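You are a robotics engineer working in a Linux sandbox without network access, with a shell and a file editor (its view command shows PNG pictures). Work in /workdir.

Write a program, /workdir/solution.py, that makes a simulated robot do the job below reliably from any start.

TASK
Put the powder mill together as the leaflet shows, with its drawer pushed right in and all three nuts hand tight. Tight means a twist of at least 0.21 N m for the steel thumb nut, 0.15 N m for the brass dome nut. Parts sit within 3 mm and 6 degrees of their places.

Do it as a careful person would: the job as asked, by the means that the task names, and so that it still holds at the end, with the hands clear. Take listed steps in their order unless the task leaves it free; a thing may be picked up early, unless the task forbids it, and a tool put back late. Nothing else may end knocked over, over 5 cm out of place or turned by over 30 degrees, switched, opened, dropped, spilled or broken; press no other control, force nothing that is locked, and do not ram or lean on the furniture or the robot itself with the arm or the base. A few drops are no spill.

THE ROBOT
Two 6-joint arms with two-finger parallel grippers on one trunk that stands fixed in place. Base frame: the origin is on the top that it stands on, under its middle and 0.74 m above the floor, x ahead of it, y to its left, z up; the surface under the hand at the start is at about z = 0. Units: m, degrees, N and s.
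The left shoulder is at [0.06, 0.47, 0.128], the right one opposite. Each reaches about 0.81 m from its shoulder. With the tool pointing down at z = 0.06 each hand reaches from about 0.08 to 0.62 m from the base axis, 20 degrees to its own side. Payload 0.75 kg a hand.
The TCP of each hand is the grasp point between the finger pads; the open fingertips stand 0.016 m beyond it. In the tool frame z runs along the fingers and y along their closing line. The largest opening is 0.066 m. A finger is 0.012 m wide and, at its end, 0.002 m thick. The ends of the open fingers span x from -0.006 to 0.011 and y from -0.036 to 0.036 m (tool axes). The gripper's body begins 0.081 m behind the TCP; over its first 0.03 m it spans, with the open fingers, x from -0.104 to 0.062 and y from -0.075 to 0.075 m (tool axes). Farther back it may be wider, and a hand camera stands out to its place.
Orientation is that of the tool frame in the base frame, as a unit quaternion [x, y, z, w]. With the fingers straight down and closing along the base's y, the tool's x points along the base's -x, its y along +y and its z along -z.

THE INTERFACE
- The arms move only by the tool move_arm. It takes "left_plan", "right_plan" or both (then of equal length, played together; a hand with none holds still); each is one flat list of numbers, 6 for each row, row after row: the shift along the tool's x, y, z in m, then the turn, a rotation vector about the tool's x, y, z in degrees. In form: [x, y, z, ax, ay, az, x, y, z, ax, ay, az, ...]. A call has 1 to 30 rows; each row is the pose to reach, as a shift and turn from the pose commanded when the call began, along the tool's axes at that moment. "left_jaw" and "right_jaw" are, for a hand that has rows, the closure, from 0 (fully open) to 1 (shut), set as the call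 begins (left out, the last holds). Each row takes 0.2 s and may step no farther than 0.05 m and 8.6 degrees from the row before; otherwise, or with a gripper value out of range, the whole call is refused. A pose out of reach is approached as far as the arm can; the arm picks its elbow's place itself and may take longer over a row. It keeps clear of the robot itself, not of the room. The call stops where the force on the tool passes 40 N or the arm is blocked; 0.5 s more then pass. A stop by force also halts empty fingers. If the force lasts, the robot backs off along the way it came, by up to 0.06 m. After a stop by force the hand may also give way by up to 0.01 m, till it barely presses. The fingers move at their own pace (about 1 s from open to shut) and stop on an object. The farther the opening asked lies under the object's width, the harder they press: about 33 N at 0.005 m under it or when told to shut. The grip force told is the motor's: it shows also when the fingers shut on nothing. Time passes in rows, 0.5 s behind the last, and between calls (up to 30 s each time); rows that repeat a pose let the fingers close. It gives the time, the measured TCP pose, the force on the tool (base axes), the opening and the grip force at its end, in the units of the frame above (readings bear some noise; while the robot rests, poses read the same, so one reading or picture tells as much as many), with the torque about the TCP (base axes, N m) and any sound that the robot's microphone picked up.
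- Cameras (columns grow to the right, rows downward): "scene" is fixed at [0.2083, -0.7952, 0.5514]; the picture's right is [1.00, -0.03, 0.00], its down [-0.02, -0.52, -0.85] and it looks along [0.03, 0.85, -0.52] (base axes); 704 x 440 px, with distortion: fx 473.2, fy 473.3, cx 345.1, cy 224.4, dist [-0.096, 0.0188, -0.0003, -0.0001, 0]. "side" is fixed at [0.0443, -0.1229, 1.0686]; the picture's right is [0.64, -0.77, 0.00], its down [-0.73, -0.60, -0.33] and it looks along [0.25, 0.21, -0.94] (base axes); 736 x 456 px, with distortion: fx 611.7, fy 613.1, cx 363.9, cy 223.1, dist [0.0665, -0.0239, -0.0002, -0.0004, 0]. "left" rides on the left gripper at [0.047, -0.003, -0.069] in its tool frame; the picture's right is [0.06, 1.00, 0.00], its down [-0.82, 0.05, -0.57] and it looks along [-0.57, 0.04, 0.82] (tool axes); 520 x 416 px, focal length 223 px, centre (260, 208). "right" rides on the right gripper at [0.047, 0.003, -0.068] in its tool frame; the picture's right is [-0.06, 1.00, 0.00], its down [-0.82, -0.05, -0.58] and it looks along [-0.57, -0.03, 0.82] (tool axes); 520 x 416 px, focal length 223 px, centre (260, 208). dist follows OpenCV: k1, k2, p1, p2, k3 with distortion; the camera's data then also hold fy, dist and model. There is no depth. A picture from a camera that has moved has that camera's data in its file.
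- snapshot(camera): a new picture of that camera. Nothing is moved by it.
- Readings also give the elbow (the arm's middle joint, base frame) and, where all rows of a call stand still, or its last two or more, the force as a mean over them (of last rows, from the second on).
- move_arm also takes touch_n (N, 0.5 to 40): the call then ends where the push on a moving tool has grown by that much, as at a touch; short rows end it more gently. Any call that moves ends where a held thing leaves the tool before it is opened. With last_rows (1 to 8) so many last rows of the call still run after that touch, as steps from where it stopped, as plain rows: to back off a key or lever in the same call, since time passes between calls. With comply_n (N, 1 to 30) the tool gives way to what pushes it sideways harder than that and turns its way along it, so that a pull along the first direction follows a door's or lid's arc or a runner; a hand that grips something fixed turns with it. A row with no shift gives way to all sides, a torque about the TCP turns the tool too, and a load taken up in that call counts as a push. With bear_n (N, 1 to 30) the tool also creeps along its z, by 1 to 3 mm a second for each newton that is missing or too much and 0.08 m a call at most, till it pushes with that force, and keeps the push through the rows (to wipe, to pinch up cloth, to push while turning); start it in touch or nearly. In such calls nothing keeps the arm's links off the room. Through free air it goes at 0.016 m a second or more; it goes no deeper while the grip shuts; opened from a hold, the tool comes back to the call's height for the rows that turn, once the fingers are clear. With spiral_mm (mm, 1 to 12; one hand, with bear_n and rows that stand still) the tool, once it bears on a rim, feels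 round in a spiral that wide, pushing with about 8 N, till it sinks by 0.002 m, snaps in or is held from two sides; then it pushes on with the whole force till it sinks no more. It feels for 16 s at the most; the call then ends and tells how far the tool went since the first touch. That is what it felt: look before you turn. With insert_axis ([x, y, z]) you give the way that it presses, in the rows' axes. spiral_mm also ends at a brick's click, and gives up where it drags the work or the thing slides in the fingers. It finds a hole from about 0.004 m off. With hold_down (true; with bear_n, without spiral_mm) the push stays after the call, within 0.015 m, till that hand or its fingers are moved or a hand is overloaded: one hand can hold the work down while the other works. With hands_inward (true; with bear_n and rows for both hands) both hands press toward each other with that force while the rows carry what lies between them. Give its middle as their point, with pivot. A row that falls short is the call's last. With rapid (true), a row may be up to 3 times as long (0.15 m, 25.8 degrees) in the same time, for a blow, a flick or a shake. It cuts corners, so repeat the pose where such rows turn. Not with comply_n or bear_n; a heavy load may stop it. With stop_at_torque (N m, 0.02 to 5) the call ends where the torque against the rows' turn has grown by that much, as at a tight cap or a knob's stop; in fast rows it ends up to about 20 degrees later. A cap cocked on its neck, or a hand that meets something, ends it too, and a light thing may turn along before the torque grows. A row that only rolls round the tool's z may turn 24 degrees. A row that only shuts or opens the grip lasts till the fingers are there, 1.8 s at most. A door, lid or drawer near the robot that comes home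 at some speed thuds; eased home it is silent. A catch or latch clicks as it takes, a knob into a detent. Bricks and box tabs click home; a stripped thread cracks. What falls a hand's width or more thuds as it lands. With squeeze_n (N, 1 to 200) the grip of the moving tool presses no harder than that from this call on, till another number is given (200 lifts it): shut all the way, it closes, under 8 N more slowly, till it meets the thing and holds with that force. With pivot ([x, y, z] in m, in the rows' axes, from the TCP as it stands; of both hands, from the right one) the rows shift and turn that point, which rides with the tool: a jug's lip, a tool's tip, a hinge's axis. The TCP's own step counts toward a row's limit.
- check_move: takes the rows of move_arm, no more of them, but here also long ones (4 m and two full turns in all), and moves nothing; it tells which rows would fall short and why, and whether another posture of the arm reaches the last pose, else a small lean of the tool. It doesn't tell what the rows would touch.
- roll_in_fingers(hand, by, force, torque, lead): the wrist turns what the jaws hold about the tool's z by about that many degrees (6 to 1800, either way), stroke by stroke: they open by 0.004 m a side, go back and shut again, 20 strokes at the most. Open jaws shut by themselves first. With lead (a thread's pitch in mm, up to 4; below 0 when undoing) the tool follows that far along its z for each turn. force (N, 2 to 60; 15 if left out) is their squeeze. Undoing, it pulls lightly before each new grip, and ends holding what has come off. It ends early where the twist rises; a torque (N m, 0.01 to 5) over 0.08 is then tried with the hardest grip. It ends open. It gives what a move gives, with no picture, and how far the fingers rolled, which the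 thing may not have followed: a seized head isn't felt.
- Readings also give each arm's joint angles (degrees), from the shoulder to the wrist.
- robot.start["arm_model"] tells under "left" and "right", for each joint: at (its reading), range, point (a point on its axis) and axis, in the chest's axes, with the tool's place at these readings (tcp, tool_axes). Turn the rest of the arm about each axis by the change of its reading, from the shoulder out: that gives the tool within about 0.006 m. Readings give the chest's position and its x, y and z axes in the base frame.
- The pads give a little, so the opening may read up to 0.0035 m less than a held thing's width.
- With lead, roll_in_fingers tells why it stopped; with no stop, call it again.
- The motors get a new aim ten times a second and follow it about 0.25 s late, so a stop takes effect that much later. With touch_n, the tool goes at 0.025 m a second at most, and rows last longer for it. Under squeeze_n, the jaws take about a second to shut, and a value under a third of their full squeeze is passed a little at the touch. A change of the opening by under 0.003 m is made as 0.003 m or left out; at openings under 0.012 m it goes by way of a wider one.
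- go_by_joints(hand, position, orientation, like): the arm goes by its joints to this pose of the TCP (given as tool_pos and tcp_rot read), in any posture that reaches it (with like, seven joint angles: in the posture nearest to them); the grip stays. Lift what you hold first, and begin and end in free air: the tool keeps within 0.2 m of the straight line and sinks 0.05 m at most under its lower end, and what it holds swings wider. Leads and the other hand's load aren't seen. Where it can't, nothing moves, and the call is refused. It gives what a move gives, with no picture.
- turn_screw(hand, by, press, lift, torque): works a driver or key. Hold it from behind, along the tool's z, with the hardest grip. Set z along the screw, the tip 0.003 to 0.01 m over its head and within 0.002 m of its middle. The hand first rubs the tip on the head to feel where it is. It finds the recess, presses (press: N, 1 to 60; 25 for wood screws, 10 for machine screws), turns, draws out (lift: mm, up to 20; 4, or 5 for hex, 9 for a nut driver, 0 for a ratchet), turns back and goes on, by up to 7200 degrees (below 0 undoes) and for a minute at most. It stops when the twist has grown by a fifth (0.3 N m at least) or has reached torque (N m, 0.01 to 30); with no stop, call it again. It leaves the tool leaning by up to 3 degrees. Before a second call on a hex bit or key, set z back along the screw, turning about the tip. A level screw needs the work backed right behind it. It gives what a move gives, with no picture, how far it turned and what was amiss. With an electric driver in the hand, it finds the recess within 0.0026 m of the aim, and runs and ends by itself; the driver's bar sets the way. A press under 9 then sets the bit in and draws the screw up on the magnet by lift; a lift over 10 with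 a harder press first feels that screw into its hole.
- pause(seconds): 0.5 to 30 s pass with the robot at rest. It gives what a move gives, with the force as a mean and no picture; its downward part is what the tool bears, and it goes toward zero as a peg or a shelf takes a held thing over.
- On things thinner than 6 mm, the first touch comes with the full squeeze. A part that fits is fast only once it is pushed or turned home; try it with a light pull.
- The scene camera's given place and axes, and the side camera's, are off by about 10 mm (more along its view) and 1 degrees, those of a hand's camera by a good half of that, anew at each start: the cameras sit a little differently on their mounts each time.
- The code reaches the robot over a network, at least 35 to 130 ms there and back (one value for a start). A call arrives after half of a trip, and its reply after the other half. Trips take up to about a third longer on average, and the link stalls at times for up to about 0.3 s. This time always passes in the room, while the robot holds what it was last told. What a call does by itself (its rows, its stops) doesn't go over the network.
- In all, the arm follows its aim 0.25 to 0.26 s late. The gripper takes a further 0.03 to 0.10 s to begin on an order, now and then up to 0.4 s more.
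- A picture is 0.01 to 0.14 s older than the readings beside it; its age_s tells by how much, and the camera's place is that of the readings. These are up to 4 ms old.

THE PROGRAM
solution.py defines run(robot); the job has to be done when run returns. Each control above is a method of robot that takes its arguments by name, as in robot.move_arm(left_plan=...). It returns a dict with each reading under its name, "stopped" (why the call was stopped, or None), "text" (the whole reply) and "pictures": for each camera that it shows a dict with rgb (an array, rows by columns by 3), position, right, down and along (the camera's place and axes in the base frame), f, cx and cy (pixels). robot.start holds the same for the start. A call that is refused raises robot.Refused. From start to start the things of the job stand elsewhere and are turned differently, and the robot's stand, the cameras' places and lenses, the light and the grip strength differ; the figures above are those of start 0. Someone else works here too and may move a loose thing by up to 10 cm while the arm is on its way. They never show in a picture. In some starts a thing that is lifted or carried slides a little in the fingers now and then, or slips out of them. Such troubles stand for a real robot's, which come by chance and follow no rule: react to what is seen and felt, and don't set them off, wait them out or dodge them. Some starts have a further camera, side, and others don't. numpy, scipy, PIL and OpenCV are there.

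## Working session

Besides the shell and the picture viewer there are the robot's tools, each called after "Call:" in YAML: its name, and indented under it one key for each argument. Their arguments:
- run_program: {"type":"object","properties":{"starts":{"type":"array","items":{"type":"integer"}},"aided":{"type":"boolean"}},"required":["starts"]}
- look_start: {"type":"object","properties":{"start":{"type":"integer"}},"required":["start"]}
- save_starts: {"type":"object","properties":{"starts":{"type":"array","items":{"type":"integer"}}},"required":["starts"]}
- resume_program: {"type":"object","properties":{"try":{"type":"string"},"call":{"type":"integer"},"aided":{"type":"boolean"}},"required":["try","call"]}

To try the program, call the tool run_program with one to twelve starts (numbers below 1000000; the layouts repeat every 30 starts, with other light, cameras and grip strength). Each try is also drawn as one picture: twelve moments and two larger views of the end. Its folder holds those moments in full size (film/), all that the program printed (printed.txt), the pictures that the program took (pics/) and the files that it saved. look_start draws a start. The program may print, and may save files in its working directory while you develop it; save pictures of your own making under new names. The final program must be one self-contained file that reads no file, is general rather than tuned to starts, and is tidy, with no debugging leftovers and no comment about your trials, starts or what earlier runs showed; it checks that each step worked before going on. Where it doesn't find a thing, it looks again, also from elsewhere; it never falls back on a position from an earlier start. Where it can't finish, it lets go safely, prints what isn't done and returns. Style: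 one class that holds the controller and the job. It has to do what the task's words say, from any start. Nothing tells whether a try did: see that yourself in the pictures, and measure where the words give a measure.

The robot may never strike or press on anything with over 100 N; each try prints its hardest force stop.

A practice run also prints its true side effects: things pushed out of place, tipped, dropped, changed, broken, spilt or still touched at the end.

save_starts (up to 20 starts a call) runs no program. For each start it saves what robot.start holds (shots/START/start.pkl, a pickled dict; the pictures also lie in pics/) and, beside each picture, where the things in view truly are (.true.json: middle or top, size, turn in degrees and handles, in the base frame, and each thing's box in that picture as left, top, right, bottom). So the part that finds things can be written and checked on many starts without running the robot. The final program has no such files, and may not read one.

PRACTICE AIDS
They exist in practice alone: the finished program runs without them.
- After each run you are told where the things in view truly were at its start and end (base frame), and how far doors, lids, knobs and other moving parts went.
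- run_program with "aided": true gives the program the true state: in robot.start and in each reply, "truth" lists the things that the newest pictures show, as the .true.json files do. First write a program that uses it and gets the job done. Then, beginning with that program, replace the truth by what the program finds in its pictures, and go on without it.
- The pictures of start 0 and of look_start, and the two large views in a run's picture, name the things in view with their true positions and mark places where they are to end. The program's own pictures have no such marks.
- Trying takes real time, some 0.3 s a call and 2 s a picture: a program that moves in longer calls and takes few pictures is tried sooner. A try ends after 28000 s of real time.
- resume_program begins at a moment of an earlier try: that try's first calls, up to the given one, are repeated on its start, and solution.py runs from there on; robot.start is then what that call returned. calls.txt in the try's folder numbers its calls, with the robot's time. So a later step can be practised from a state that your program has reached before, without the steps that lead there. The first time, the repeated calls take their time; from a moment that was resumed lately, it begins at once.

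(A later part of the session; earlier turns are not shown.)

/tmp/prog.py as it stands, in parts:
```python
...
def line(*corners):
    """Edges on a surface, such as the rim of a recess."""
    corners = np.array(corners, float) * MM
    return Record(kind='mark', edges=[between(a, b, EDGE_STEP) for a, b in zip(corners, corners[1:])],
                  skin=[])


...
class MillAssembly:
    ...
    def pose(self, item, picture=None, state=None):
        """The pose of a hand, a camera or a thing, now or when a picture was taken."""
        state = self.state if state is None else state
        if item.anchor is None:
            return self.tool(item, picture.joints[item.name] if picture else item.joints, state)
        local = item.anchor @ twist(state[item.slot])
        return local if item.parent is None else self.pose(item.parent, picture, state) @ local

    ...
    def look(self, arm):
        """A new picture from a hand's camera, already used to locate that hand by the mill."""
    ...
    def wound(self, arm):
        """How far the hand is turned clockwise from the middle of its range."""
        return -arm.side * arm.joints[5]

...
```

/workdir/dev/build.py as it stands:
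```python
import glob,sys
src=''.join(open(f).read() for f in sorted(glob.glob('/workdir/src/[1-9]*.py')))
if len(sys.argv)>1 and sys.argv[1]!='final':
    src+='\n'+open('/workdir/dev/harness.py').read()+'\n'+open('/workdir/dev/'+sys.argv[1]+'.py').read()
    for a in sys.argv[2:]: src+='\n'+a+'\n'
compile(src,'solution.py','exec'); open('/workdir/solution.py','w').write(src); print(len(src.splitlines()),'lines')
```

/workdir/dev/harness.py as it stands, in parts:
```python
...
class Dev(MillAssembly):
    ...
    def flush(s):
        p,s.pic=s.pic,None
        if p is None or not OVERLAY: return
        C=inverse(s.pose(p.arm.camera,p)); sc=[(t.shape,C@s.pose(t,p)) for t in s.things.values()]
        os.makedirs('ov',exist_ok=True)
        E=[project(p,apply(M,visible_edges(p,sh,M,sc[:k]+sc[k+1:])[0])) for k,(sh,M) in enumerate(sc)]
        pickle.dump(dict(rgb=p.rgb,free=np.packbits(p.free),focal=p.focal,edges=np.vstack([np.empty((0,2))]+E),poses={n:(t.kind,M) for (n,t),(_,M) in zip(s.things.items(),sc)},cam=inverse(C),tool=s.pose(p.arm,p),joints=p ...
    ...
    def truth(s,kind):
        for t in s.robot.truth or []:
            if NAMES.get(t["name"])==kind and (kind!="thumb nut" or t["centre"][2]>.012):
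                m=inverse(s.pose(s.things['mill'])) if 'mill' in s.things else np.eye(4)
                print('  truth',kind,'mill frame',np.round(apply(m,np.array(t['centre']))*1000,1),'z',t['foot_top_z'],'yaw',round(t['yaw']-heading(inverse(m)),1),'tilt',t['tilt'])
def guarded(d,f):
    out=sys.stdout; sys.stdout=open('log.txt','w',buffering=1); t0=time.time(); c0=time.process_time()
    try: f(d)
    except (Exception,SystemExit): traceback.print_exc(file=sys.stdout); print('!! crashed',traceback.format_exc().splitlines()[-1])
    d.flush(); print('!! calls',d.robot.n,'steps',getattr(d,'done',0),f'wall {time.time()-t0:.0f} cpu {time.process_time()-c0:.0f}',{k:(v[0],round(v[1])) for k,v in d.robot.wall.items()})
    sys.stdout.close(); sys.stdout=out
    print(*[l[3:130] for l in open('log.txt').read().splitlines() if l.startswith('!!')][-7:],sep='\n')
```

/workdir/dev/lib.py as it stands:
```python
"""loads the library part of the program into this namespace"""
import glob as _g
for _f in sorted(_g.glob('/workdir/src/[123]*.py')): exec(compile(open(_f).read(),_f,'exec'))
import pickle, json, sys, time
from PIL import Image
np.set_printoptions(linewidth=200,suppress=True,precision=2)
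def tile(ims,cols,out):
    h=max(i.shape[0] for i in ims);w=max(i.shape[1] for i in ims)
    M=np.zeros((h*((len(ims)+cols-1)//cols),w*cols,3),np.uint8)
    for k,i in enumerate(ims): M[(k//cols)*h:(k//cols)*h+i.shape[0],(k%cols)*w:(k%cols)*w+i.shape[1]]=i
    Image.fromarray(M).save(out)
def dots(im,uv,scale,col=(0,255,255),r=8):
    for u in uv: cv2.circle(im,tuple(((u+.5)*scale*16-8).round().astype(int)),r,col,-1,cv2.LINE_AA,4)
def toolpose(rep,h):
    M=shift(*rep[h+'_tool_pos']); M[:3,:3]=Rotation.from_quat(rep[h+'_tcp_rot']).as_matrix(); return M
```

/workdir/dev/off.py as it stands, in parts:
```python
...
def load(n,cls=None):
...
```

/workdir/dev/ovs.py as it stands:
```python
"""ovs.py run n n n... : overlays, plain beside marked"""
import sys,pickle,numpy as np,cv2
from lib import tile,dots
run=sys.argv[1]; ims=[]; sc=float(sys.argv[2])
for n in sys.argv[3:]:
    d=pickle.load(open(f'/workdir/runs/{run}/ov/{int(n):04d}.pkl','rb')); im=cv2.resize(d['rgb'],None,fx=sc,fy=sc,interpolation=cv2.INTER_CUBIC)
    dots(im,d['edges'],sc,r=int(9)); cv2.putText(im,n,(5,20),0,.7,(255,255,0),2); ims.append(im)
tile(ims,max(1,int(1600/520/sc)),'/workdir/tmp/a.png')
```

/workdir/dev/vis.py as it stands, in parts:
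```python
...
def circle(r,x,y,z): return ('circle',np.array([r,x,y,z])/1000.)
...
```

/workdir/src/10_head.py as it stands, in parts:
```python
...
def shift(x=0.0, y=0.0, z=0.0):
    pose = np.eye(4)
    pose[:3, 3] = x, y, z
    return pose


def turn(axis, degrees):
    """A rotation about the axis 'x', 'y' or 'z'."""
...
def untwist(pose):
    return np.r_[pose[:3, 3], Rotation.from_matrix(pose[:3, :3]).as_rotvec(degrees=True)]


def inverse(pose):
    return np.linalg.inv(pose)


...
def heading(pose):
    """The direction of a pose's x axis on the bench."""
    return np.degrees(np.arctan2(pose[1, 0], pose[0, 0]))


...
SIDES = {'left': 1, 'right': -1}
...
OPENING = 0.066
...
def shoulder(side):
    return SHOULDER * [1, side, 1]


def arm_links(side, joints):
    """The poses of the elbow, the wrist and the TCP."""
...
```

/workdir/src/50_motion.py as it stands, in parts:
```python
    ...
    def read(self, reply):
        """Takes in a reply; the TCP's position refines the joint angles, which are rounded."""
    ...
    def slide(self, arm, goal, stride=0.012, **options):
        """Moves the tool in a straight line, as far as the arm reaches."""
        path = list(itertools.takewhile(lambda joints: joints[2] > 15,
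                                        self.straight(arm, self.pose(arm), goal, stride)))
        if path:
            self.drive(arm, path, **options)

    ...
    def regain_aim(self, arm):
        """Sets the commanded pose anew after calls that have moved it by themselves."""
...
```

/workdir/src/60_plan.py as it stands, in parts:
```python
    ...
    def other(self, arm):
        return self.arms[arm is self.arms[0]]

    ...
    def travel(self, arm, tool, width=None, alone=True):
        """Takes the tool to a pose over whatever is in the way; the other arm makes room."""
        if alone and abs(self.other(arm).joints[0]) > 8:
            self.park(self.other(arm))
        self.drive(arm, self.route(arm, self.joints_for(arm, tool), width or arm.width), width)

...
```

```bash
cd /workdir/dev; for n in 30 36 41; do echo "--- $n"; awk '/===== put in the spindle/{f=1} /===== put in the hopper/{f=0} f' ../runs/028_start$n/log.txt | grep -v located | head -19 | cut -c1-190; done
```

```text
--- 30
===== put in the spindle # 124
 take spindle left pinch [  0.   0. 119.] cost 0.5+0.8+0.9
  #126 fit spindle True a=[0.57 0.57] d=[ 0.3 -0.3 -0.1 -0.   0.1 -0. ]
    settle 1 err [-0.8  0.8  0.1] rot 0.4 elbow 110
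  #128 fit spindle True a=[0.51 0.5 ] d=[-0.8 -0.2  0.1 -0.   0.  -0. ]
    settle 1 err [-0.5 -0.8 -0.4] rot 0.7 elbow 114
  taken w 0.0096 true [ 38.9 274.1   8. ] y-90 t1 est [ 39.6 274.5   7.5] y150 t0.0
  #131 move_arm {'stopped': 'stopped in row 3 (left hand): the held thing left the tool; the commanded pose is now the measured one'}
  let go spindle w 0.0
!! #131 put in the spindle: the spindle slipped out of the fingers
put in the spindle: the spindle slipped out of the fingers
 take spindle left pinch [  0.   0. 119.] cost 0.5+0.8+0.9
  #162 fit spindle False a=[0.23 0.23] d=[-0.  0. -0. -0.  0.  0.]
!! #162 put in the spindle: the spindle is not where it was
put in the spindle: the spindle is not where it was
 take spindle left pinch [  0.   0. 119.] cost 1.1+0.7+1.2
  #192 fit spindle False a=[0.44 0.53] d=[ 0.  0. -0.  0. -0. -0.]
!! #192 put in the spindle: the spindle is not where it was
put in the spindle: the spindle is not where it was
--- 36
===== put in the spindle # 189
 take spindle left pinch [  0.   0. 119.] cost 2.0+1.0+1.2
  #192 fit spindle True a=[0.51 0.46] d=[-0.8 -0.2  0.2  0.1  0.   0. ]
    settle 5 err [ 0.4  0.2 -3.6] rot 1.4 elbow 63
  #198 fit spindle False a=[0.38 0.38] d=[ 0. -0.  0. -0.  0.  0.]
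!! #198 put in the spindle: the spindle is not where it was
put in the spindle: the spindle is not where it was
  #201 move_arm {'left hand out of reach, approached as far as the arm can': 'row 4 (row 4: joint 5 at its end (1 is at the shoulder); short by 0.006 m and 0.0 degrees)'}
put in the spindle: the left arm fell short: out of reach
  #204 move_arm {'left hand out of reach, approached as far as the arm can': 'row 1 (row 1: joint 5 at its end (1 is at the shoulder); short by 0.007 m and 1.0 degrees)'}
put in the spindle: the left arm fell short: out of reach
  #207 move_arm {'left hand out of reach, approached as far as the arm can': 'row 1 (row 1: joint 5 at its end (1 is at the shoulder); short by 0.008 m and 1.0 degrees)'}
put in the spindle: the left arm fell short: out of reach
  #210 move_arm {'left hand out of reach, approached as far as the arm can': 'row 1 (row 1: joint 5 at its end (1 is at the shoulder); short by 0.008 m and 1.0 degrees)'}
put in the spindle: the left arm fell short: out of reach
  #213 move_arm {'left hand out of reach, approached as far as the arm can': 'row 1 (row 1: joint 5 at its end (1 is at the shoulder); short by 0.007 m and 1.0 degrees)'}
put in the spindle: the left arm fell short: out of reach
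===== let go # 213
  #216 move_arm {'left hand out of reach, approached as far as the arm can': 'row 1 (row 1: joint 5 at its end (1 is at the shoulder); short by 0.008 m and 1.0 degrees)'}
--- 41
===== put in the spindle # 136
 take spindle left pinch [  0.   0. 119.] cost 0.5+0.8+1.6
  #138 fit spindle True a=[0.58 0.57] d=[-0.4  0.1 -0.2 -0.  -0.  -0. ]
    settle 1 err [-0.1  0.1  1.5] rot 0.2 elbow 98
  #140 fit spindle True a=[0.6 0.6] d=[ 0.2  0.1  0.1  0.  -0.  -0. ]
    settle 2 err [ 0.1  0.6 -1.6] rot 0.4 elbow 102
  taken w 0.0096 true [ 39.8 276.    8. ] y-90 t0 est [ 40.8 275.8   7.5] y-30 t0.0
  let go spindle w 0.0048
!! #144 put in the spindle: the spindle slipped out of the fingers
put in the spindle: the spindle slipped out of the fingers
 take spindle left pinch [  0.   0. 119.] cost 0.5+0.8+1.6
  #174 fit spindle False a=[0.26 0.27] d=[ 0.  0.  0.  0.  0. -0.]
!! #174 put in the spindle: the spindle is not where it was
put in the spindle: the spindle is not where it was
 take spindle left pinch [  0.   0. 119.] cost 1.0+0.8+1.6
  #204 fit spindle False a=[0.25 0.27] d=[-0.  0.  0. -0. -0.  0.]
!! #204 put in the spindle: the spindle is not where it was
put in the spindle: the spindle is not where it was
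 take spindle left pinch [  0.   0. 119.] cost 0.7+0.7+2.5
```

```bash
cd /workdir/dev; for n in 31 34 38; do echo "--- $n"; grep -B4 -A1 "move_arm.*force on the tool\|go_by.*force on" ../runs/028_start$n/log.txt | cut -c1-230; done
```

```text
--- 31
    settle 5 err [ 1.   0.4 -1.4] rot 0.3 elbow 30
   regrip w 0.0238 true [  0.2  -1.5 180. ] y-139 t1 est [  0.   0. 178.] y0 t0.0
  #768 fit crank True a=[0.52] d=[ 0.7  0.2  1.   0.2 -0.1 -0.4]
  CRANK -147.4 true [ -1.7  -1.8 159. ] y-147 t1 est [ -0.4  -0.5 160.7] y-147 t0.3
  #769 move_arm {'stopped': 'stopped in row 6 (right hand): the force on the tool passed its limit at 54 N (the readings are from after the stop); the commanded pose is now the measured one'}
  #771 fit mill True a=[0.59] d=[ 3.5 -4.3  1.  -0.4 -0.3 -0.4]
  #773 move_arm {'stopped': 'stopped in row 9 (right hand): the force on the tool passed its limit at 40 N (the readings are from after the stop); the commanded pose is now the measured one'}
!! #773 turn the crank to its place: the right arm fell short: stopped in row 9 (right hand): the force on the tool passed its limit at 40 N (the readings are from after the stop); the commanded pose is now the measured one
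turn the crank to its place: the right arm fell short: stopped in row 9 (right hand): the force on the tool passed its limit at 40 N (the readings are from after the stop); the commanded pose is now the measured one
  #777 move_arm {'stopped': 'stopped in row 4 (right hand): the force on the tool passed its limit at 40 N (the readings are from after the stop); the commanded pose is now the measured one'}
!! #777 turn the crank to its place: the right arm fell short: stopped in row 4 (right hand): the force on the tool passed its limit at 40 N (the readings are from after the stop); the commanded pose is now the measured one
--- 34
   regrip w 0.0269 true [ -1.8  52.5 143. ] y-37 t0 est [ -0.   52.  142.8] y0 t0.0
  #377 move_arm {'stopped': 'stopped in row 19 (left hand): the torque grew by the amount asked; the commanded pose is now the measured one'}
    twist 0.02 wound 111 w 0.0232 tcp [  9.1  55.1 163.7]
  DRAWN 0.00 idle 0.05
  #381 move_arm {'stopped': 'stopped in row 8 (left hand): the force on the tool passed its limit at 60 N (the readings are from after the stop); the commanded pose is now the measured one'}
  #384 move_arm {'stopped': 'stopped in row 21 (left hand): the force on the tool passed its limit at 40 N (the readings are from after the stop); the commanded pose is now the measured one'}
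!! #384 tighten the thumb nut 1: the left arm fell short: stopped in row 21 (left hand): the force on the tool passed its limit at 40 N (the readings are from after the stop); the commanded pose is now the measured one
--
  #618 fit mill True a=[0.73] d=[-0.   1.5 -2.4  0.3  0.2  0.2]
    settle 4 err [0.6 1.  0.5] rot 0.6 elbow 125
    settle 2 err [-0.3 -0.5 -1.1] rot 0.2 elbow 31
   regrip w 0.0239 true [  0.6   2.5 185. ] y-42 t1 est [  0.   0. 185.] y60 t0.0
  #628 move_arm {'stopped': 'stopped in row 10 (right hand): the force on the tool passed its limit at 40 N (the readings are from after the stop); the commanded pose is now the measured one'}
    twist 0.06 wound -18 w 0.0235 tcp [  0.7   3.9 200.5]
--- 38
    twist 0.04 wound 159 w 0.0267 tcp [ -0.1 -52.2 165.6]
    settle 3 err [ 0.1 -0.3 -2.1] rot 1.0 elbow 51
   regrip w 0.0267 true [ -2.6 -51.5 145. ] y-53 t0 est [  0.  -52.  144.8] y-0 t0.0
    twist 0.06 wound 159 w 0.0267 tcp [ -0.4 -53.3 161. ]
  #491 move_arm {'stopped': 'stopped in row 8 (right hand): the force on the tool passed its limit at 58 N (the readings are from after the stop); the commanded pose is now the measured one'}
  #494 move_arm {'stopped': 'stopped in row 21 (right hand): the force on the tool passed its limit at 40 N (the readings are from after the stop); the commanded pose is now the measured one'}
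!! #494 tighten the thumb nut 2: the right arm fell short: stopped in row 21 (right hand): the force on the tool passed its limit at 40 N (the readings are from after the stop); the commanded pose is now the measured one
```

```bash
cd /workdir/dev; python ovs.py 028_start30 1.0 126 128 162 192; cp ../tmp/a.png ../tmp/b.png;  python ovs.py 028_start36 1.0 192 198 191 2>/dev/null || python ovs.py 028_start36 1.0 192 198; python - <<'E'
import cv2,numpy as np
a=cv2.imread('../tmp/a.png'); b=cv2.imread('../tmp/b.png'); b[416:,520:]=a[:416,:1040]; cv2.imwrite('../tmp/a.png',b)
E
awk '/===== tighten the thumb nut 1/{f=1} /===== tighten the thumb nut 2/{f=0} f' ../runs/028_start34/log.txt | cut -c1-130 | head -50; awk '/===== turn the crank/{f=1} f' ../runs/028_start31/log.txt | cut -c1-130 | head -8
```

```text
===== tighten the thumb nut 1 # 336
    settle 3 err [ 0.3 -0.3 -0.6] rot 0.5 elbow 59
   regrip w 0.0269 true [ -1.8  52.5 149. ] y82 t0 est [  0.  52. 149.] y-45 t0.0
    twist 0.10 wound 159 w 0.0269 tcp [ -0.6  53.  166.9]
    settle 0 err [-0.5 -0.5 -0.7] rot 0.6 elbow 59
   regrip w 0.0262 true [ -1.8  52.5 148. ] y124 t0 est [  0.  52. 148.] y0 t0.0
    twist 0.02 wound 160 w 0.026 tcp [ -0.4  52.9 165.7]
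    settle 0 err [ 0.1 -0.6 -0.3] rot 0.3 elbow 59
   regrip w 0.0269 true [ -1.8  52.5 147. ] y165 t0 est [  0.   52.  146.9] y0 t0.0
    twist 0.01 wound 159 w 0.0269 tcp [ -0.1  52.9 165. ]
    settle 1 err [0.4 0.2 0.9] rot 0.5 elbow 59
   regrip w 0.0269 true [ -1.8  52.5 146. ] y-155 t0 est [  0.   52.  145.9] y-0 t0.0
    twist 0.05 wound 159 w 0.0267 tcp [ -0.6  53.3 165.2]
    settle 1 err [-0.4  0.1 -0.1] rot 0.6 elbow 59
   regrip w 0.0265 true [ -1.8  52.5 145. ] y-111 t0 est [  0.   52.  144.8] y-0 t0.0
    twist 0.11 wound 160 w 0.0262 tcp [ -0.6  53.1 163.3]
    settle 0 err [-0.4  0.1  0.5] rot 1.0 elbow 59
   regrip w 0.0269 true [ -1.8  52.5 144. ] y-75 t0 est [ -0.   52.  143.8] y0 t0.0
    twist 0.04 wound 160 w 0.0267 tcp [ -0.6  53.  163.1]
    settle 0 err [0.3 0.1 1.7] rot 1.1 elbow 59
   regrip w 0.0269 true [ -1.8  52.5 143. ] y-37 t0 est [ -0.   52.  142.8] y0 t0.0
  #377 move_arm {'stopped': 'stopped in row 19 (left hand): the torque grew by the amount asked; the commanded pose is now the mea
    twist 0.02 wound 111 w 0.0232 tcp [  9.1  55.1 163.7]
  DRAWN 0.00 idle 0.05
  #381 move_arm {'stopped': 'stopped in row 8 (left hand): the force on the tool passed its limit at 60 N (the readings are from a
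  #384 move_arm {'stopped': 'stopped in row 21 (left hand): the force on the tool passed its limit at 40 N (the readings are from 
!! #384 tighten the thumb nut 1: the left arm fell short: stopped in row 21 (left hand): the force on the tool passed its limit at
tighten the thumb nut 1: the left arm fell short: stopped in row 21 (left hand): the force on the tool passed its limit at 40 N (t
 located collar[ 452. -108.] crank[ 254. -241.] dome nut[ 356. -180.] missing []
    settle 5 err [ 0.1  0.1 -1.8] rot 0.6 elbow 61
   regrip w 0.0267 true [ -1.8  52.5 143. ] y-125 t0 est [  0.  52. 142.] y0 t0.0
  #423 move_arm {'stopped': 'stopped in row 13 (left hand): the torque grew by the amount asked; the commanded pose is now the mea
    twist 0.20 wound 17 w 0.026 tcp [ -0.2  53.9 158.9]
    twist 0.28 wound 21 w 0.0262 tcp [ -0.3  54.1 158.9]
    twist 0.40 wound 26 w 0.0265 tcp [ -0.3  54.1 158.9]
    twist 0.40 wound 31 w 0.0267 tcp [ -0.   54.5 158.8]
  DRAWN 0.35 idle 0.05
    settle 1 err [ 0.8 -0.1 -0.2] rot 0.7 elbow 61
   regrip w 0.0262 true [ -1.8  52.5 142. ] y66 t0 est [ -0.  52. 142.] y0 t0.0
  #434 move_arm {'stopped': 'stopped in row 2 (left hand): the torque grew by the amount asked; the commanded pose is now the meas
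    twist 0.43 wound -155 w 0.0262 tcp [  0.4  51.9 161.2]
    twist 0.41 wound -150 w 0.0267 tcp [  0.6  51.5 161.3]
  DRAWN 0.37 idle 0.05
  #440 fit thumb nut 1 True a=[0.57 0.56] d=[ 0.2  0.2  0.2  0.1  0.1 -0. ]
  CONFIRM thumb nut 1 true [ -1.8  52.5 142. ] y64 t0 est [ -0.  52. 142.] y0 t0.0
== checkpoint 11 call 440 t=616.4
===== turn the crank to its place # 749
  #752 fit mill True a=[0.3] d=[ 5.4  2.6  1.1  0.5 -0.6 -0.3]
  #752 fit crank False a=[0.34] d=[ 0.  0.  0. -0. -0.  0.]
  #754 fit mill True a=[0.44] d=[-4.4 -2.6 -2.8 -0.5  0.7  0.3]
  #754 fit crank False a=[0.28] d=[ 0. -0.  0. -0.  0.  0.]
  #756 fit mill True a=[0.62] d=[ 5.3 -4.6  1.1 -0.4 -0.4 -0.5]
  #756 fit crank True a=[0.59] d=[-0.6  0.6 -0.  -0.7 -1.4 -1.8]
  CRANK 103.2 true [  0.7   1.3 160. ] y103 t0 est [ -0.4  -0.6 159.9] y103 t1.5
```

View /workdir/tmp/a.png

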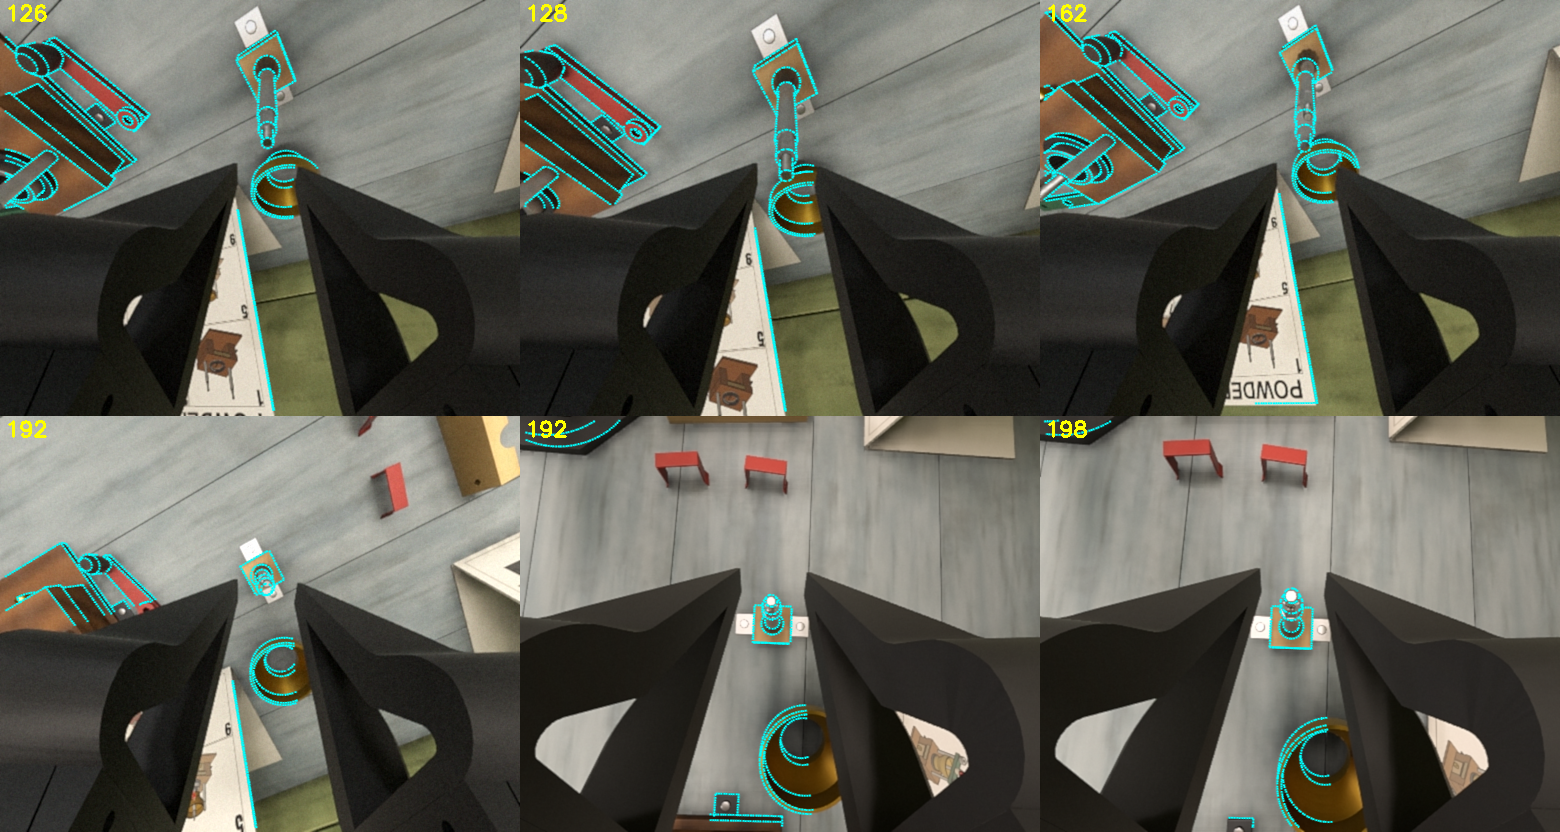

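```bash
cd /workdir/dev; python ovs.py 028_start38 1.0 483 488 493 2>/dev/null || ls ../runs/028_start38/ov | awk '$1>"0475" && $1<"0500"'; ls ../runs/028_start34/ov | awk '$1>"0370" && $1<"0390"'; grep -B3 "slipped" ../runs/028_start37/log.txt ../runs/028_start40/log.txt | cut -c1-200 | grep -v "slipped"
```

```text
0475.pkl
0484.pkl
0493.pkl
0370.pkl
0375.pkl
0383.pkl
../runs/028_start37/log.txt-     load true [ -2.1 347.2  31. ] y94 t0 est [ -2.3 347.   31.2] y110 t0.1 w 0.0442
../runs/028_start37/log.txt-  #147 move_arm {'stopped': 'stopped in row 4 (left hand): the held thing left the tool; the commanded pose is now the measured one'}
../runs/028_start37/log.txt-  let go ring burr w 0.0
--
../runs/028_start40/log.txt-  taken w 0.0269 true [ -20.5 -154.8    0. ] y24 t0 est [ -16.5 -155.4    0. ] y-96 t0.0
../runs/028_start40/log.txt-  #354 move_arm {'stopped': 'stopped in row 3 (right hand): the held thing left the tool; the commanded pose is now the measured one'}
../runs/028_start40/log.txt-  let go thumb nut 1 w 0.0
```

```bash
cd /workdir/dev; python ovs.py 028_start38 1.0 475 484 493;  cp ../tmp/a.png ../tmp/b.png;  python ovs.py 028_start34 1.0 370 375 383; python - <<'E'
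import cv2,numpy as np
a=cv2.imread('../tmp/a.png'); b=cv2.imread('../tmp/b.png'); cv2.imwrite('../tmp/a.png',np.vstack([b,a]))
from off import *
for r,ns in (('38',(475,484,493)),('34',(370,375,383))):
  for n in ns:
    d=pickle.load(open(f'../runs/028_start{r}/ov/{n:04d}.pkl','rb')); M=d['cam']@d['poses']['mill'][1]; T=inverse(M)@d['tool']
    print(r,n,d['joints'],d['width'],T[:3,3]*1000,'z',T[:3,2],'x',T[:3,0])
E
ls ../runs/028_start38/pics | head -5; ls ../runs/028_start38/pics | wc -l
```

```text
38 475 [  60.2    33.94   53.18   -3.17   94.18 -159.74] 0.0372 [ -0.81 -53.44 162.66] z [ 0.    0.01 -1.  ] x [0.85 0.53 0.01]
38 484 [  60.23   33.28   54.65   -3.11   92.44 -159.35] 0.0366 [ -0.62 -52.37 161.13] z [ 0.01  0.02 -1.  ] x [0.85 0.53 0.02]
38 493 [57.78 35.21 51.79 -3.97 91.68 29.04] 0.0406 [ 26.82 -56.98 157.7 ] z [ 0.04  0.04 -1.  ] x [-0.93 -0.36 -0.05]
34 370 [ 57.76  29.43  59.49   0.82  89.68 160.18] 0.0363 [ -0.97  53.51 163.37] z [ 0.01  0.01 -1.  ] x [ 0.33 -0.94 -0.01]
34 375 [ 57.77  29.48  59.39   0.72  89.78 160.08] 0.0368 [ -0.58  53.6  163.7 ] z [ 0.01  0.01 -1.  ] x [ 0.33 -0.94 -0.01]
34 383 [57.75 29.36 59.46 -0.28 94.65 24.75] 0.0329 [ -8.78  69.3  165.67] z [-0.03  0.09 -1.  ] x [-0.9   0.43  0.06]
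000_left.json
000_left.png
000_right.json
000_right.png
000_scene.json
336
```

View /workdir/tmp/a.png

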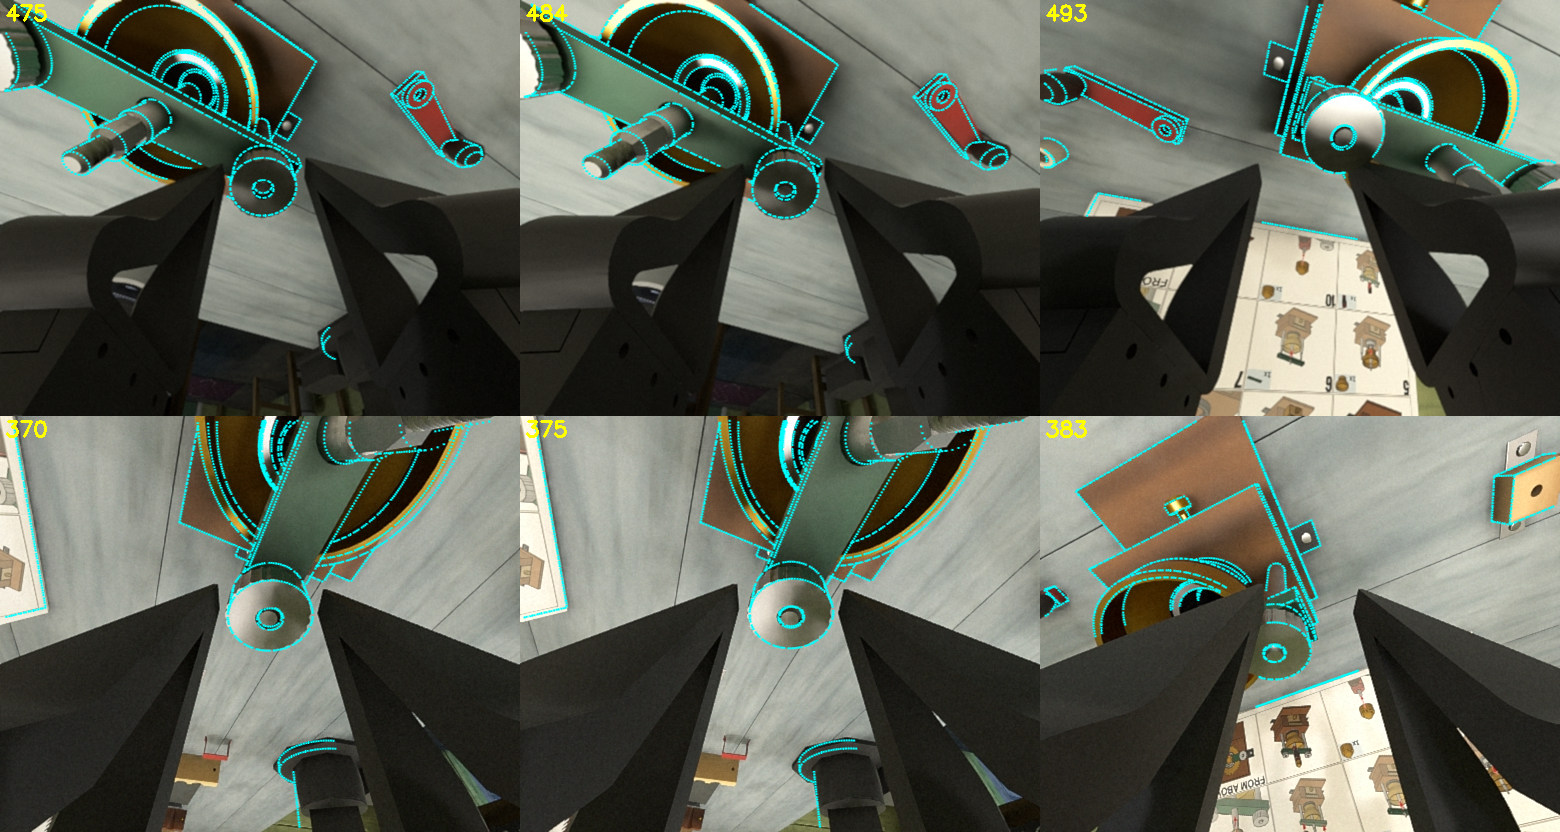

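```bash
cd /workdir/dev; cat > t15.py <<'E'
def job(s):
    s.read(s.robot.start)
    for a in s.arms: a.load=None
    arm=s.arms[ARM]; o=s.other(arm); s.regain_aim(o)
    post=shift(*s.pose(arm)[:2,3])@turn('z',o.side*150)@shift(x=.14,z=.15)@turn('y',-90)
    s.travel(o,post,OPENING,alone=False); s.look(o); s.flush()
    M=inverse(s.pose(s.things['mill']))
    for k in range(COUNT):
        r=s.read(s.robot.move_arm(**{arm.name+'_plan':[0,0,0,0,0,STEP]}))
        print(s.robot.n,'wound %.0f'%s.wound(arm),'w',arm.width,np.round((M@s.pose(arm))[:3,3]*1000,1),'dir %.0f'%heading(M@s.pose(arm)),r[arm.name+'_force'],r[arm.name+'_moment'])
        s.look(o); s.flush()
        if r['stopped']: break
def run(robot): guarded(Dev(robot),job)
E
python build.py t15 "RESUME='/workdir/runs/028_start38/ck_11.pkl'" "ARM=1;COUNT=16;STEP=-10"; sed -n 486,492p ../runs/028_start38/calls.txt
```

```text
1890 lines
486 621.3 s move_arm
487 622.1 s move_arm
488 623.3 s move_arm
489 631.7 s move_arm
490 633.0 s move_arm
491 635.0 s move_arm
492 635.8 s go_by_joints
```

Call:
resume_program:
  try: "028_start38"
  call: 490
  aided: true

```text
start 38: the program ran to its end; ended at 655 s after 32 calls; force stops 1, the hardest at 54 N; side effects: mill nut is still touched; picture: runs/029_start38/film.png
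truly, at the start (base frame, m): powder drawer middle [0.212, 0.18, 0.017], turned 70.0 degrees; ring burr middle [0.412, 0.403, 0.011], turned -172.0 degrees; burr spindle middle [0.335, 0.302, 0.078], turned -85.0 degrees; brass hopper middle [0.367, 0.192, 0.027], turned 94.0 degrees; green bridge bar middle [0.183, -0.312, 0.006], turned 132.0 degrees; cream spacer collar middle [0.485, -0.251, 0.009], turned 79.0 degrees; red crank middle [0.407, -0.175, 0.022], turned -98.0 degrees; steel thumb nut middle [0.275, -0.066, 0.007], turned 102.0 degrees; steel thumb nut middle [0.273, -0.167, 0.007], turned 143.0 degrees; brass dome nut middle [0.445, -0.332, 0.011], turned -40.0 degrees; mill leaflet middle [0.599, 0.004, 0.133], turned -83.0 degrees; red spring clip middle [0.306, 0.47, 0.016], turned -90.0 degrees; red spring clip middle [0.211, 0.462, 0.016], turned -78.0 degrees
truly, at the end (base frame, m): powder drawer middle [0.3, 0.022, 0.025], turned -85.0 degrees; ring burr middle [0.317, 0.024, 0.073], turned 148.0 degrees; burr spindle middle [0.317, 0.024, 0.12], turned -116.0 degrees; brass hopper middle [0.317, 0.024, 0.097], turned -165.0 degrees; green bridge bar middle [0.317, 0.025, 0.136], turned -86.0 degrees; cream spacer collar middle [0.485, -0.251, 0.009], turned 79.0 degrees; red crank middle [0.407, -0.175, 0.022], turned -98.0 degrees; steel thumb nut middle [0.313, 0.076, 0.149], turned 95.0 degrees; steel thumb nut middle [0.321, -0.027, 0.151], turned -2.0 degrees; brass dome nut middle [0.445, -0.332, 0.011], turned -40.0 degrees; mill leaflet middle [0.599, 0.004, 0.133], turned -83.0 degrees; red spring clip middle [0.211, 0.462, 0.016], turned -78.0 degrees
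calls 474 steps 11 wall 44 cpu 2 {'go_by_joints': (1, 1), 'move_arm': (16, 34), 'snapshot': (15, 7)}
```

```bash
cd /workdir/dev; cut -c1-150 ../runs/029_start38/log.txt; cat > crop.py <<'E'
"""crop.py run x0 y0 x1 y1 scale mark n..."""
import sys,pickle,numpy as np,cv2
from lib import tile,dots
run=sys.argv[1]; x0,y0,x1,y1,sc,mark=map(int,sys.argv[2:8]); ims=[]
for n in sys.argv[8:]:
    d=pickle.load(open(f'/workdir/runs/{run}/ov/{int(n):04d}.pkl','rb')); im=cv2.resize(d['rgb'],None,fx=sc,fy=sc,interpolation=cv2.INTER_CUBIC)
    if mark: dots(im,d['edges'],sc,r=9)
    im=im[y0*sc:y1*sc,x0*sc:x1*sc].copy(); cv2.putText(im,n,(5,20),0,.7,(255,255,0),2); ims.append(im)
tile(ims,max(1,1600//((x1-x0)*sc)),'/workdir/tmp/a.png')
E
python crop.py 029_start38 190 30 320 150 4 0 452 460 464 466 468 470
```

```text
  #446 fit mill True a=[0.66] d=[ 0.3 -2.2  1.1 -0.2 -0.2 -0.1]
447 wound 150 w 0.0366 [ -1.3 -53.1 155.1] dir 83 [8.6, 15.2, 5.3] [-0.28, 0.2, -0.04]
449 wound 140 w 0.0366 [ -1.3 -52.9 154.2] dir 93 [3.1, 6.3, 1.1] [0.0, -0.01, -0.03]
451 wound 130 w 0.0366 [ -1.5 -53.2 154.7] dir 103 [0.3, 0.0, -2.9] [0.12, -0.01, 0.01]
453 wound 120 w 0.0366 [ -1.5 -53.2 154.7] dir 113 [0.5, 0.7, -2.6] [0.09, 0.0, 0.02]
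455 wound 110 w 0.0372 [  1.  -55.  154.7] dir 123 [-0.5, -3.5, -3.0] [0.1, 0.05, -0.03]
457 wound 100 w 0.0372 [  4.1 -56.2 157. ] dir 132 [-3.3, -11.2, -5.8] [0.3, -0.24, -0.08]
459 wound 90 w 0.0375 [  7.  -56.9 157. ] dir 142 [10.1, 6.8, 0.8] [-0.04, 0.04, -0.22]
461 wound 80 w 0.0375 [ 10.2 -59.1 157.6] dir 151 [15.0, 12.9, 4.7] [-0.25, -0.02, -0.24]
463 wound 70 w 0.0372 [ 13.6 -61.  157.5] dir 161 [12.6, 5.3, -0.8] [-0.08, -0.07, -0.25]
465 wound 61 w 0.0375 [ 15.9 -62.4 157.5] dir 171 [12.1, 2.3, -0.9] [-0.14, 0.13, -0.37]
467 wound 52 w 0.0381 [ 18.6 -61.8 157.5] dir 180 [15.6, 6.4, -4.6] [-0.32, 0.07, -0.54]
469 wound 43 w 0.0387 [ 21.7 -60.1 157.8] dir -172 [20.1, 14.6, -6.9] [-0.59, -0.04, -0.88]
471 wound 34 w 0.0394 [ 24.6 -58.1 157.9] dir -163 [18.4, 11.4, -13.2] [-0.69, -0.05, -1.3]
  #473 move_arm {'stopped': 'stopped in row 1 (right hand): the force on the tool passed its limit at 54 N (the readings are from after the stop); the
473 wound 25 w 0.0372 [ 26.7 -54.  155.4] dir -155 [9.9, 16.3, 7.3] [-0.2, 0.37, -0.11]
!! calls 474 steps 11 wall 44 cpu 2 {'go_by_joints': (1, 1), 'move_arm': (16, 34), 'snapshot': (15, 7)}
```

View /workdir/tmp/a.png

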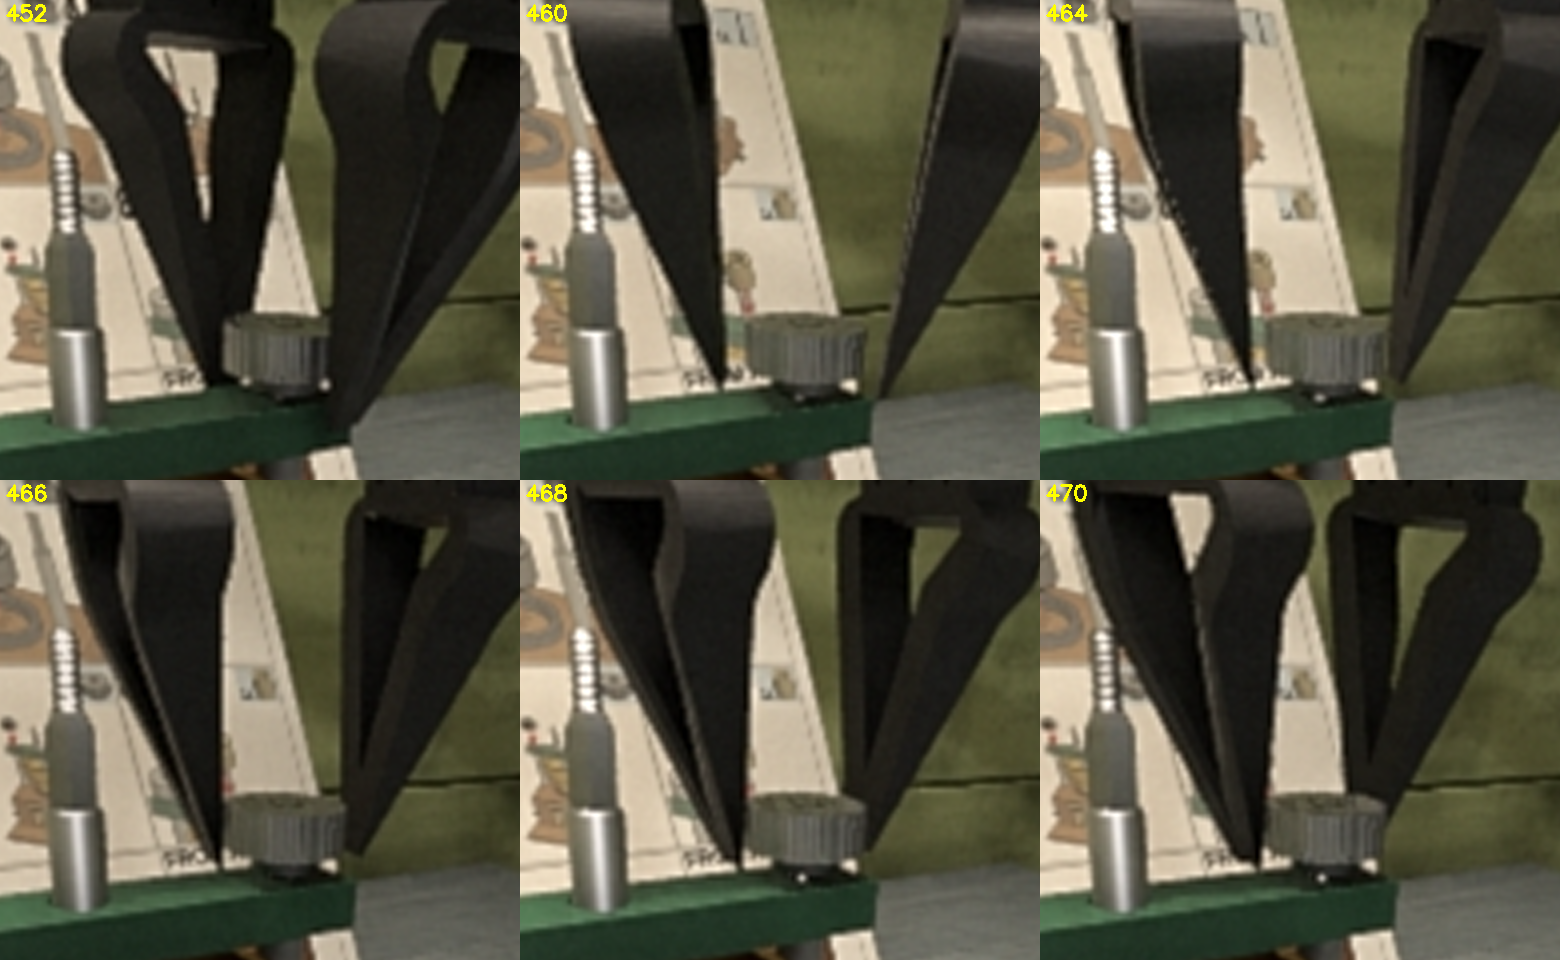

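```bash
cd /workdir/dev; cat > t16.py <<'E'
def job(s):
    s.read(s.robot.start); arm=s.arms[0]; s.regain_aim(arm); arm.load=None
    T0=s.pose(arm)
    for k in range(1,9):
        s.slide(arm,shift(z=.004*k)@T0); r=s.robot.last; s.look(arm)
        print(s.robot.n,'w',arm.width,untwist(inverse(T0)@s.pose(arm))*U,r['left_force'],r['left_moment']); s.truth('spindle')
def run(robot): guarded(Dev(robot),job)
E
python build.py t16 "RESUME='/workdir/runs/028_start41/ck_05.pkl'"; cat > lg0.py <<'E'
from off import *
import glob
R=[dict(r,run=f[-11:-9]) for f in sorted(glob.glob('../runs/028*/lags.pkl')) for r in pickle.load(open(f,'rb')) if r['free']]
W,H=520,330; im=np.full((H*3,W*3,3),255,np.uint8)
for c,j in enumerate((1,2,4)):
    sc=[70,130,200][c]
    for row in range(3):
        o=np.array([c*W+10,row*H+[70,110,160][c]]); P=lambda x,y:tuple((o+[x*500,-y*sc]).astype(int))
        for y in np.arange(-3,1.1,.5):
            if 0<o[1]-row*H-y*sc<H: cv2.line(im,P(0,y),P(1,y),(220,220,220) if y else (0,0,0))
        for r in R:
            d=r['j1'][j]-r['j0'][j]; w=np.sign(r['goal'][j]-r['prev'][j])
            if d*w<.25: continue
            side=SIDES[r['arm']]; e,wr,t=arm_links(side,r['j1']); rad=lambda T:np.linalg.norm((T[:3,3]-shoulder(side))[:2])
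            x=[{1:rad(wr)/.65,2:np.sin(np.radians(r['j1'][1]+r['j1'][2])),4:.5+.5*np.sin(np.radians(r['j1'][[1,2,4]].sum()))}[j],(np.log10(abs(d))+.7)/2.7,(['30','31','34','35','36','37','38','39','40','41','42','58'].index(r['run'])+.45*(side<0)+.3*np.random.rand())/12][row]
            cv2.circle(im,P(x,r['aim'][j]-r['j1'][j]),1,((255,0,0) if w>0 else (0,0,255)),-1)
cv2.imwrite('../tmp/a.png',im)
E
python lg0.py
```

```text
1882 lines
```

Call:
resume_program:
  try: "028_start41"
  call: 143
  aided: true

```text
start 41: the program ran to its end; ended at 205 s after 17 calls; force stops 0; side effects: mill spindle is still touched; picture: runs/030_start41/film.png
truly, at the start (base frame, m): powder drawer middle [0.181, 0.117, 0.017], turned -2.0 degrees; ring burr middle [0.166, 0.292, 0.011], turned -97.0 degrees; burr spindle middle [0.39, 0.231, 0.078], turned -103.0 degrees; brass hopper middle [0.337, 0.094, 0.027], turned -113.0 degrees; green bridge bar middle [0.142, -0.176, 0.006], turned -127.0 degrees; cream spacer collar middle [0.353, -0.09, 0.009], turned 164.0 degrees; red crank middle [0.419, -0.06, 0.022], turned -113.0 degrees; steel thumb nut middle [0.384, -0.157, 0.007], turned 65.0 degrees; steel thumb nut middle [0.287, -0.161, 0.007], turned -49.0 degrees; brass dome nut middle [0.271, -0.36, 0.011], turned -1.0 degrees; mill leaflet middle [0.562, -0.088, 0.133], turned -105.0 degrees; red spring clip middle [0.412, 0.401, 0.016], turned -108.0 degrees; red spring clip middle [0.32, 0.422, 0.016], turned -96.0 degrees; pale mould half middle [0.394, 0.497, 0.023], turned -8.0 degrees
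truly, at the end (base frame, m): powder drawer middle [0.273, -0.024, 0.025], turned -103.0 degrees; ring burr middle [0.29, -0.028, 0.073], turned -110.0 degrees; burr spindle middle [0.39, 0.231, 0.1], turned -103.0 degrees; brass hopper middle [0.337, 0.094, 0.027], turned -113.0 degrees; green bridge bar middle [0.142, -0.176, 0.006], turned -127.0 degrees; cream spacer collar middle [0.353, -0.09, 0.009], turned 164.0 degrees; red crank middle [0.419, -0.06, 0.022], turned -113.0 degrees; steel thumb nut middle [0.384, -0.157, 0.007], turned 65.0 degrees; steel thumb nut middle [0.287, -0.161, 0.007], turned -49.0 degrees; brass dome nut middle [0.271, -0.36, 0.011], turned -1.0 degrees; red spring clip middle [0.412, 0.401, 0.016], turned -108.0 degrees; red spring clip middle [0.32, 0.422, 0.016], turned -96.0 degrees; pale mould half middle [0.394, 0.497, 0.023], turned -8.0 degrees; mill leaflet middle [0.562, -0.088, 0.133], turned -105.0 degrees
calls 153 steps 5 wall 17 cpu 1 {'go_by_joints': (1, 1), 'move_arm': (8, 11), 'snapshot': (8, 5)}
```

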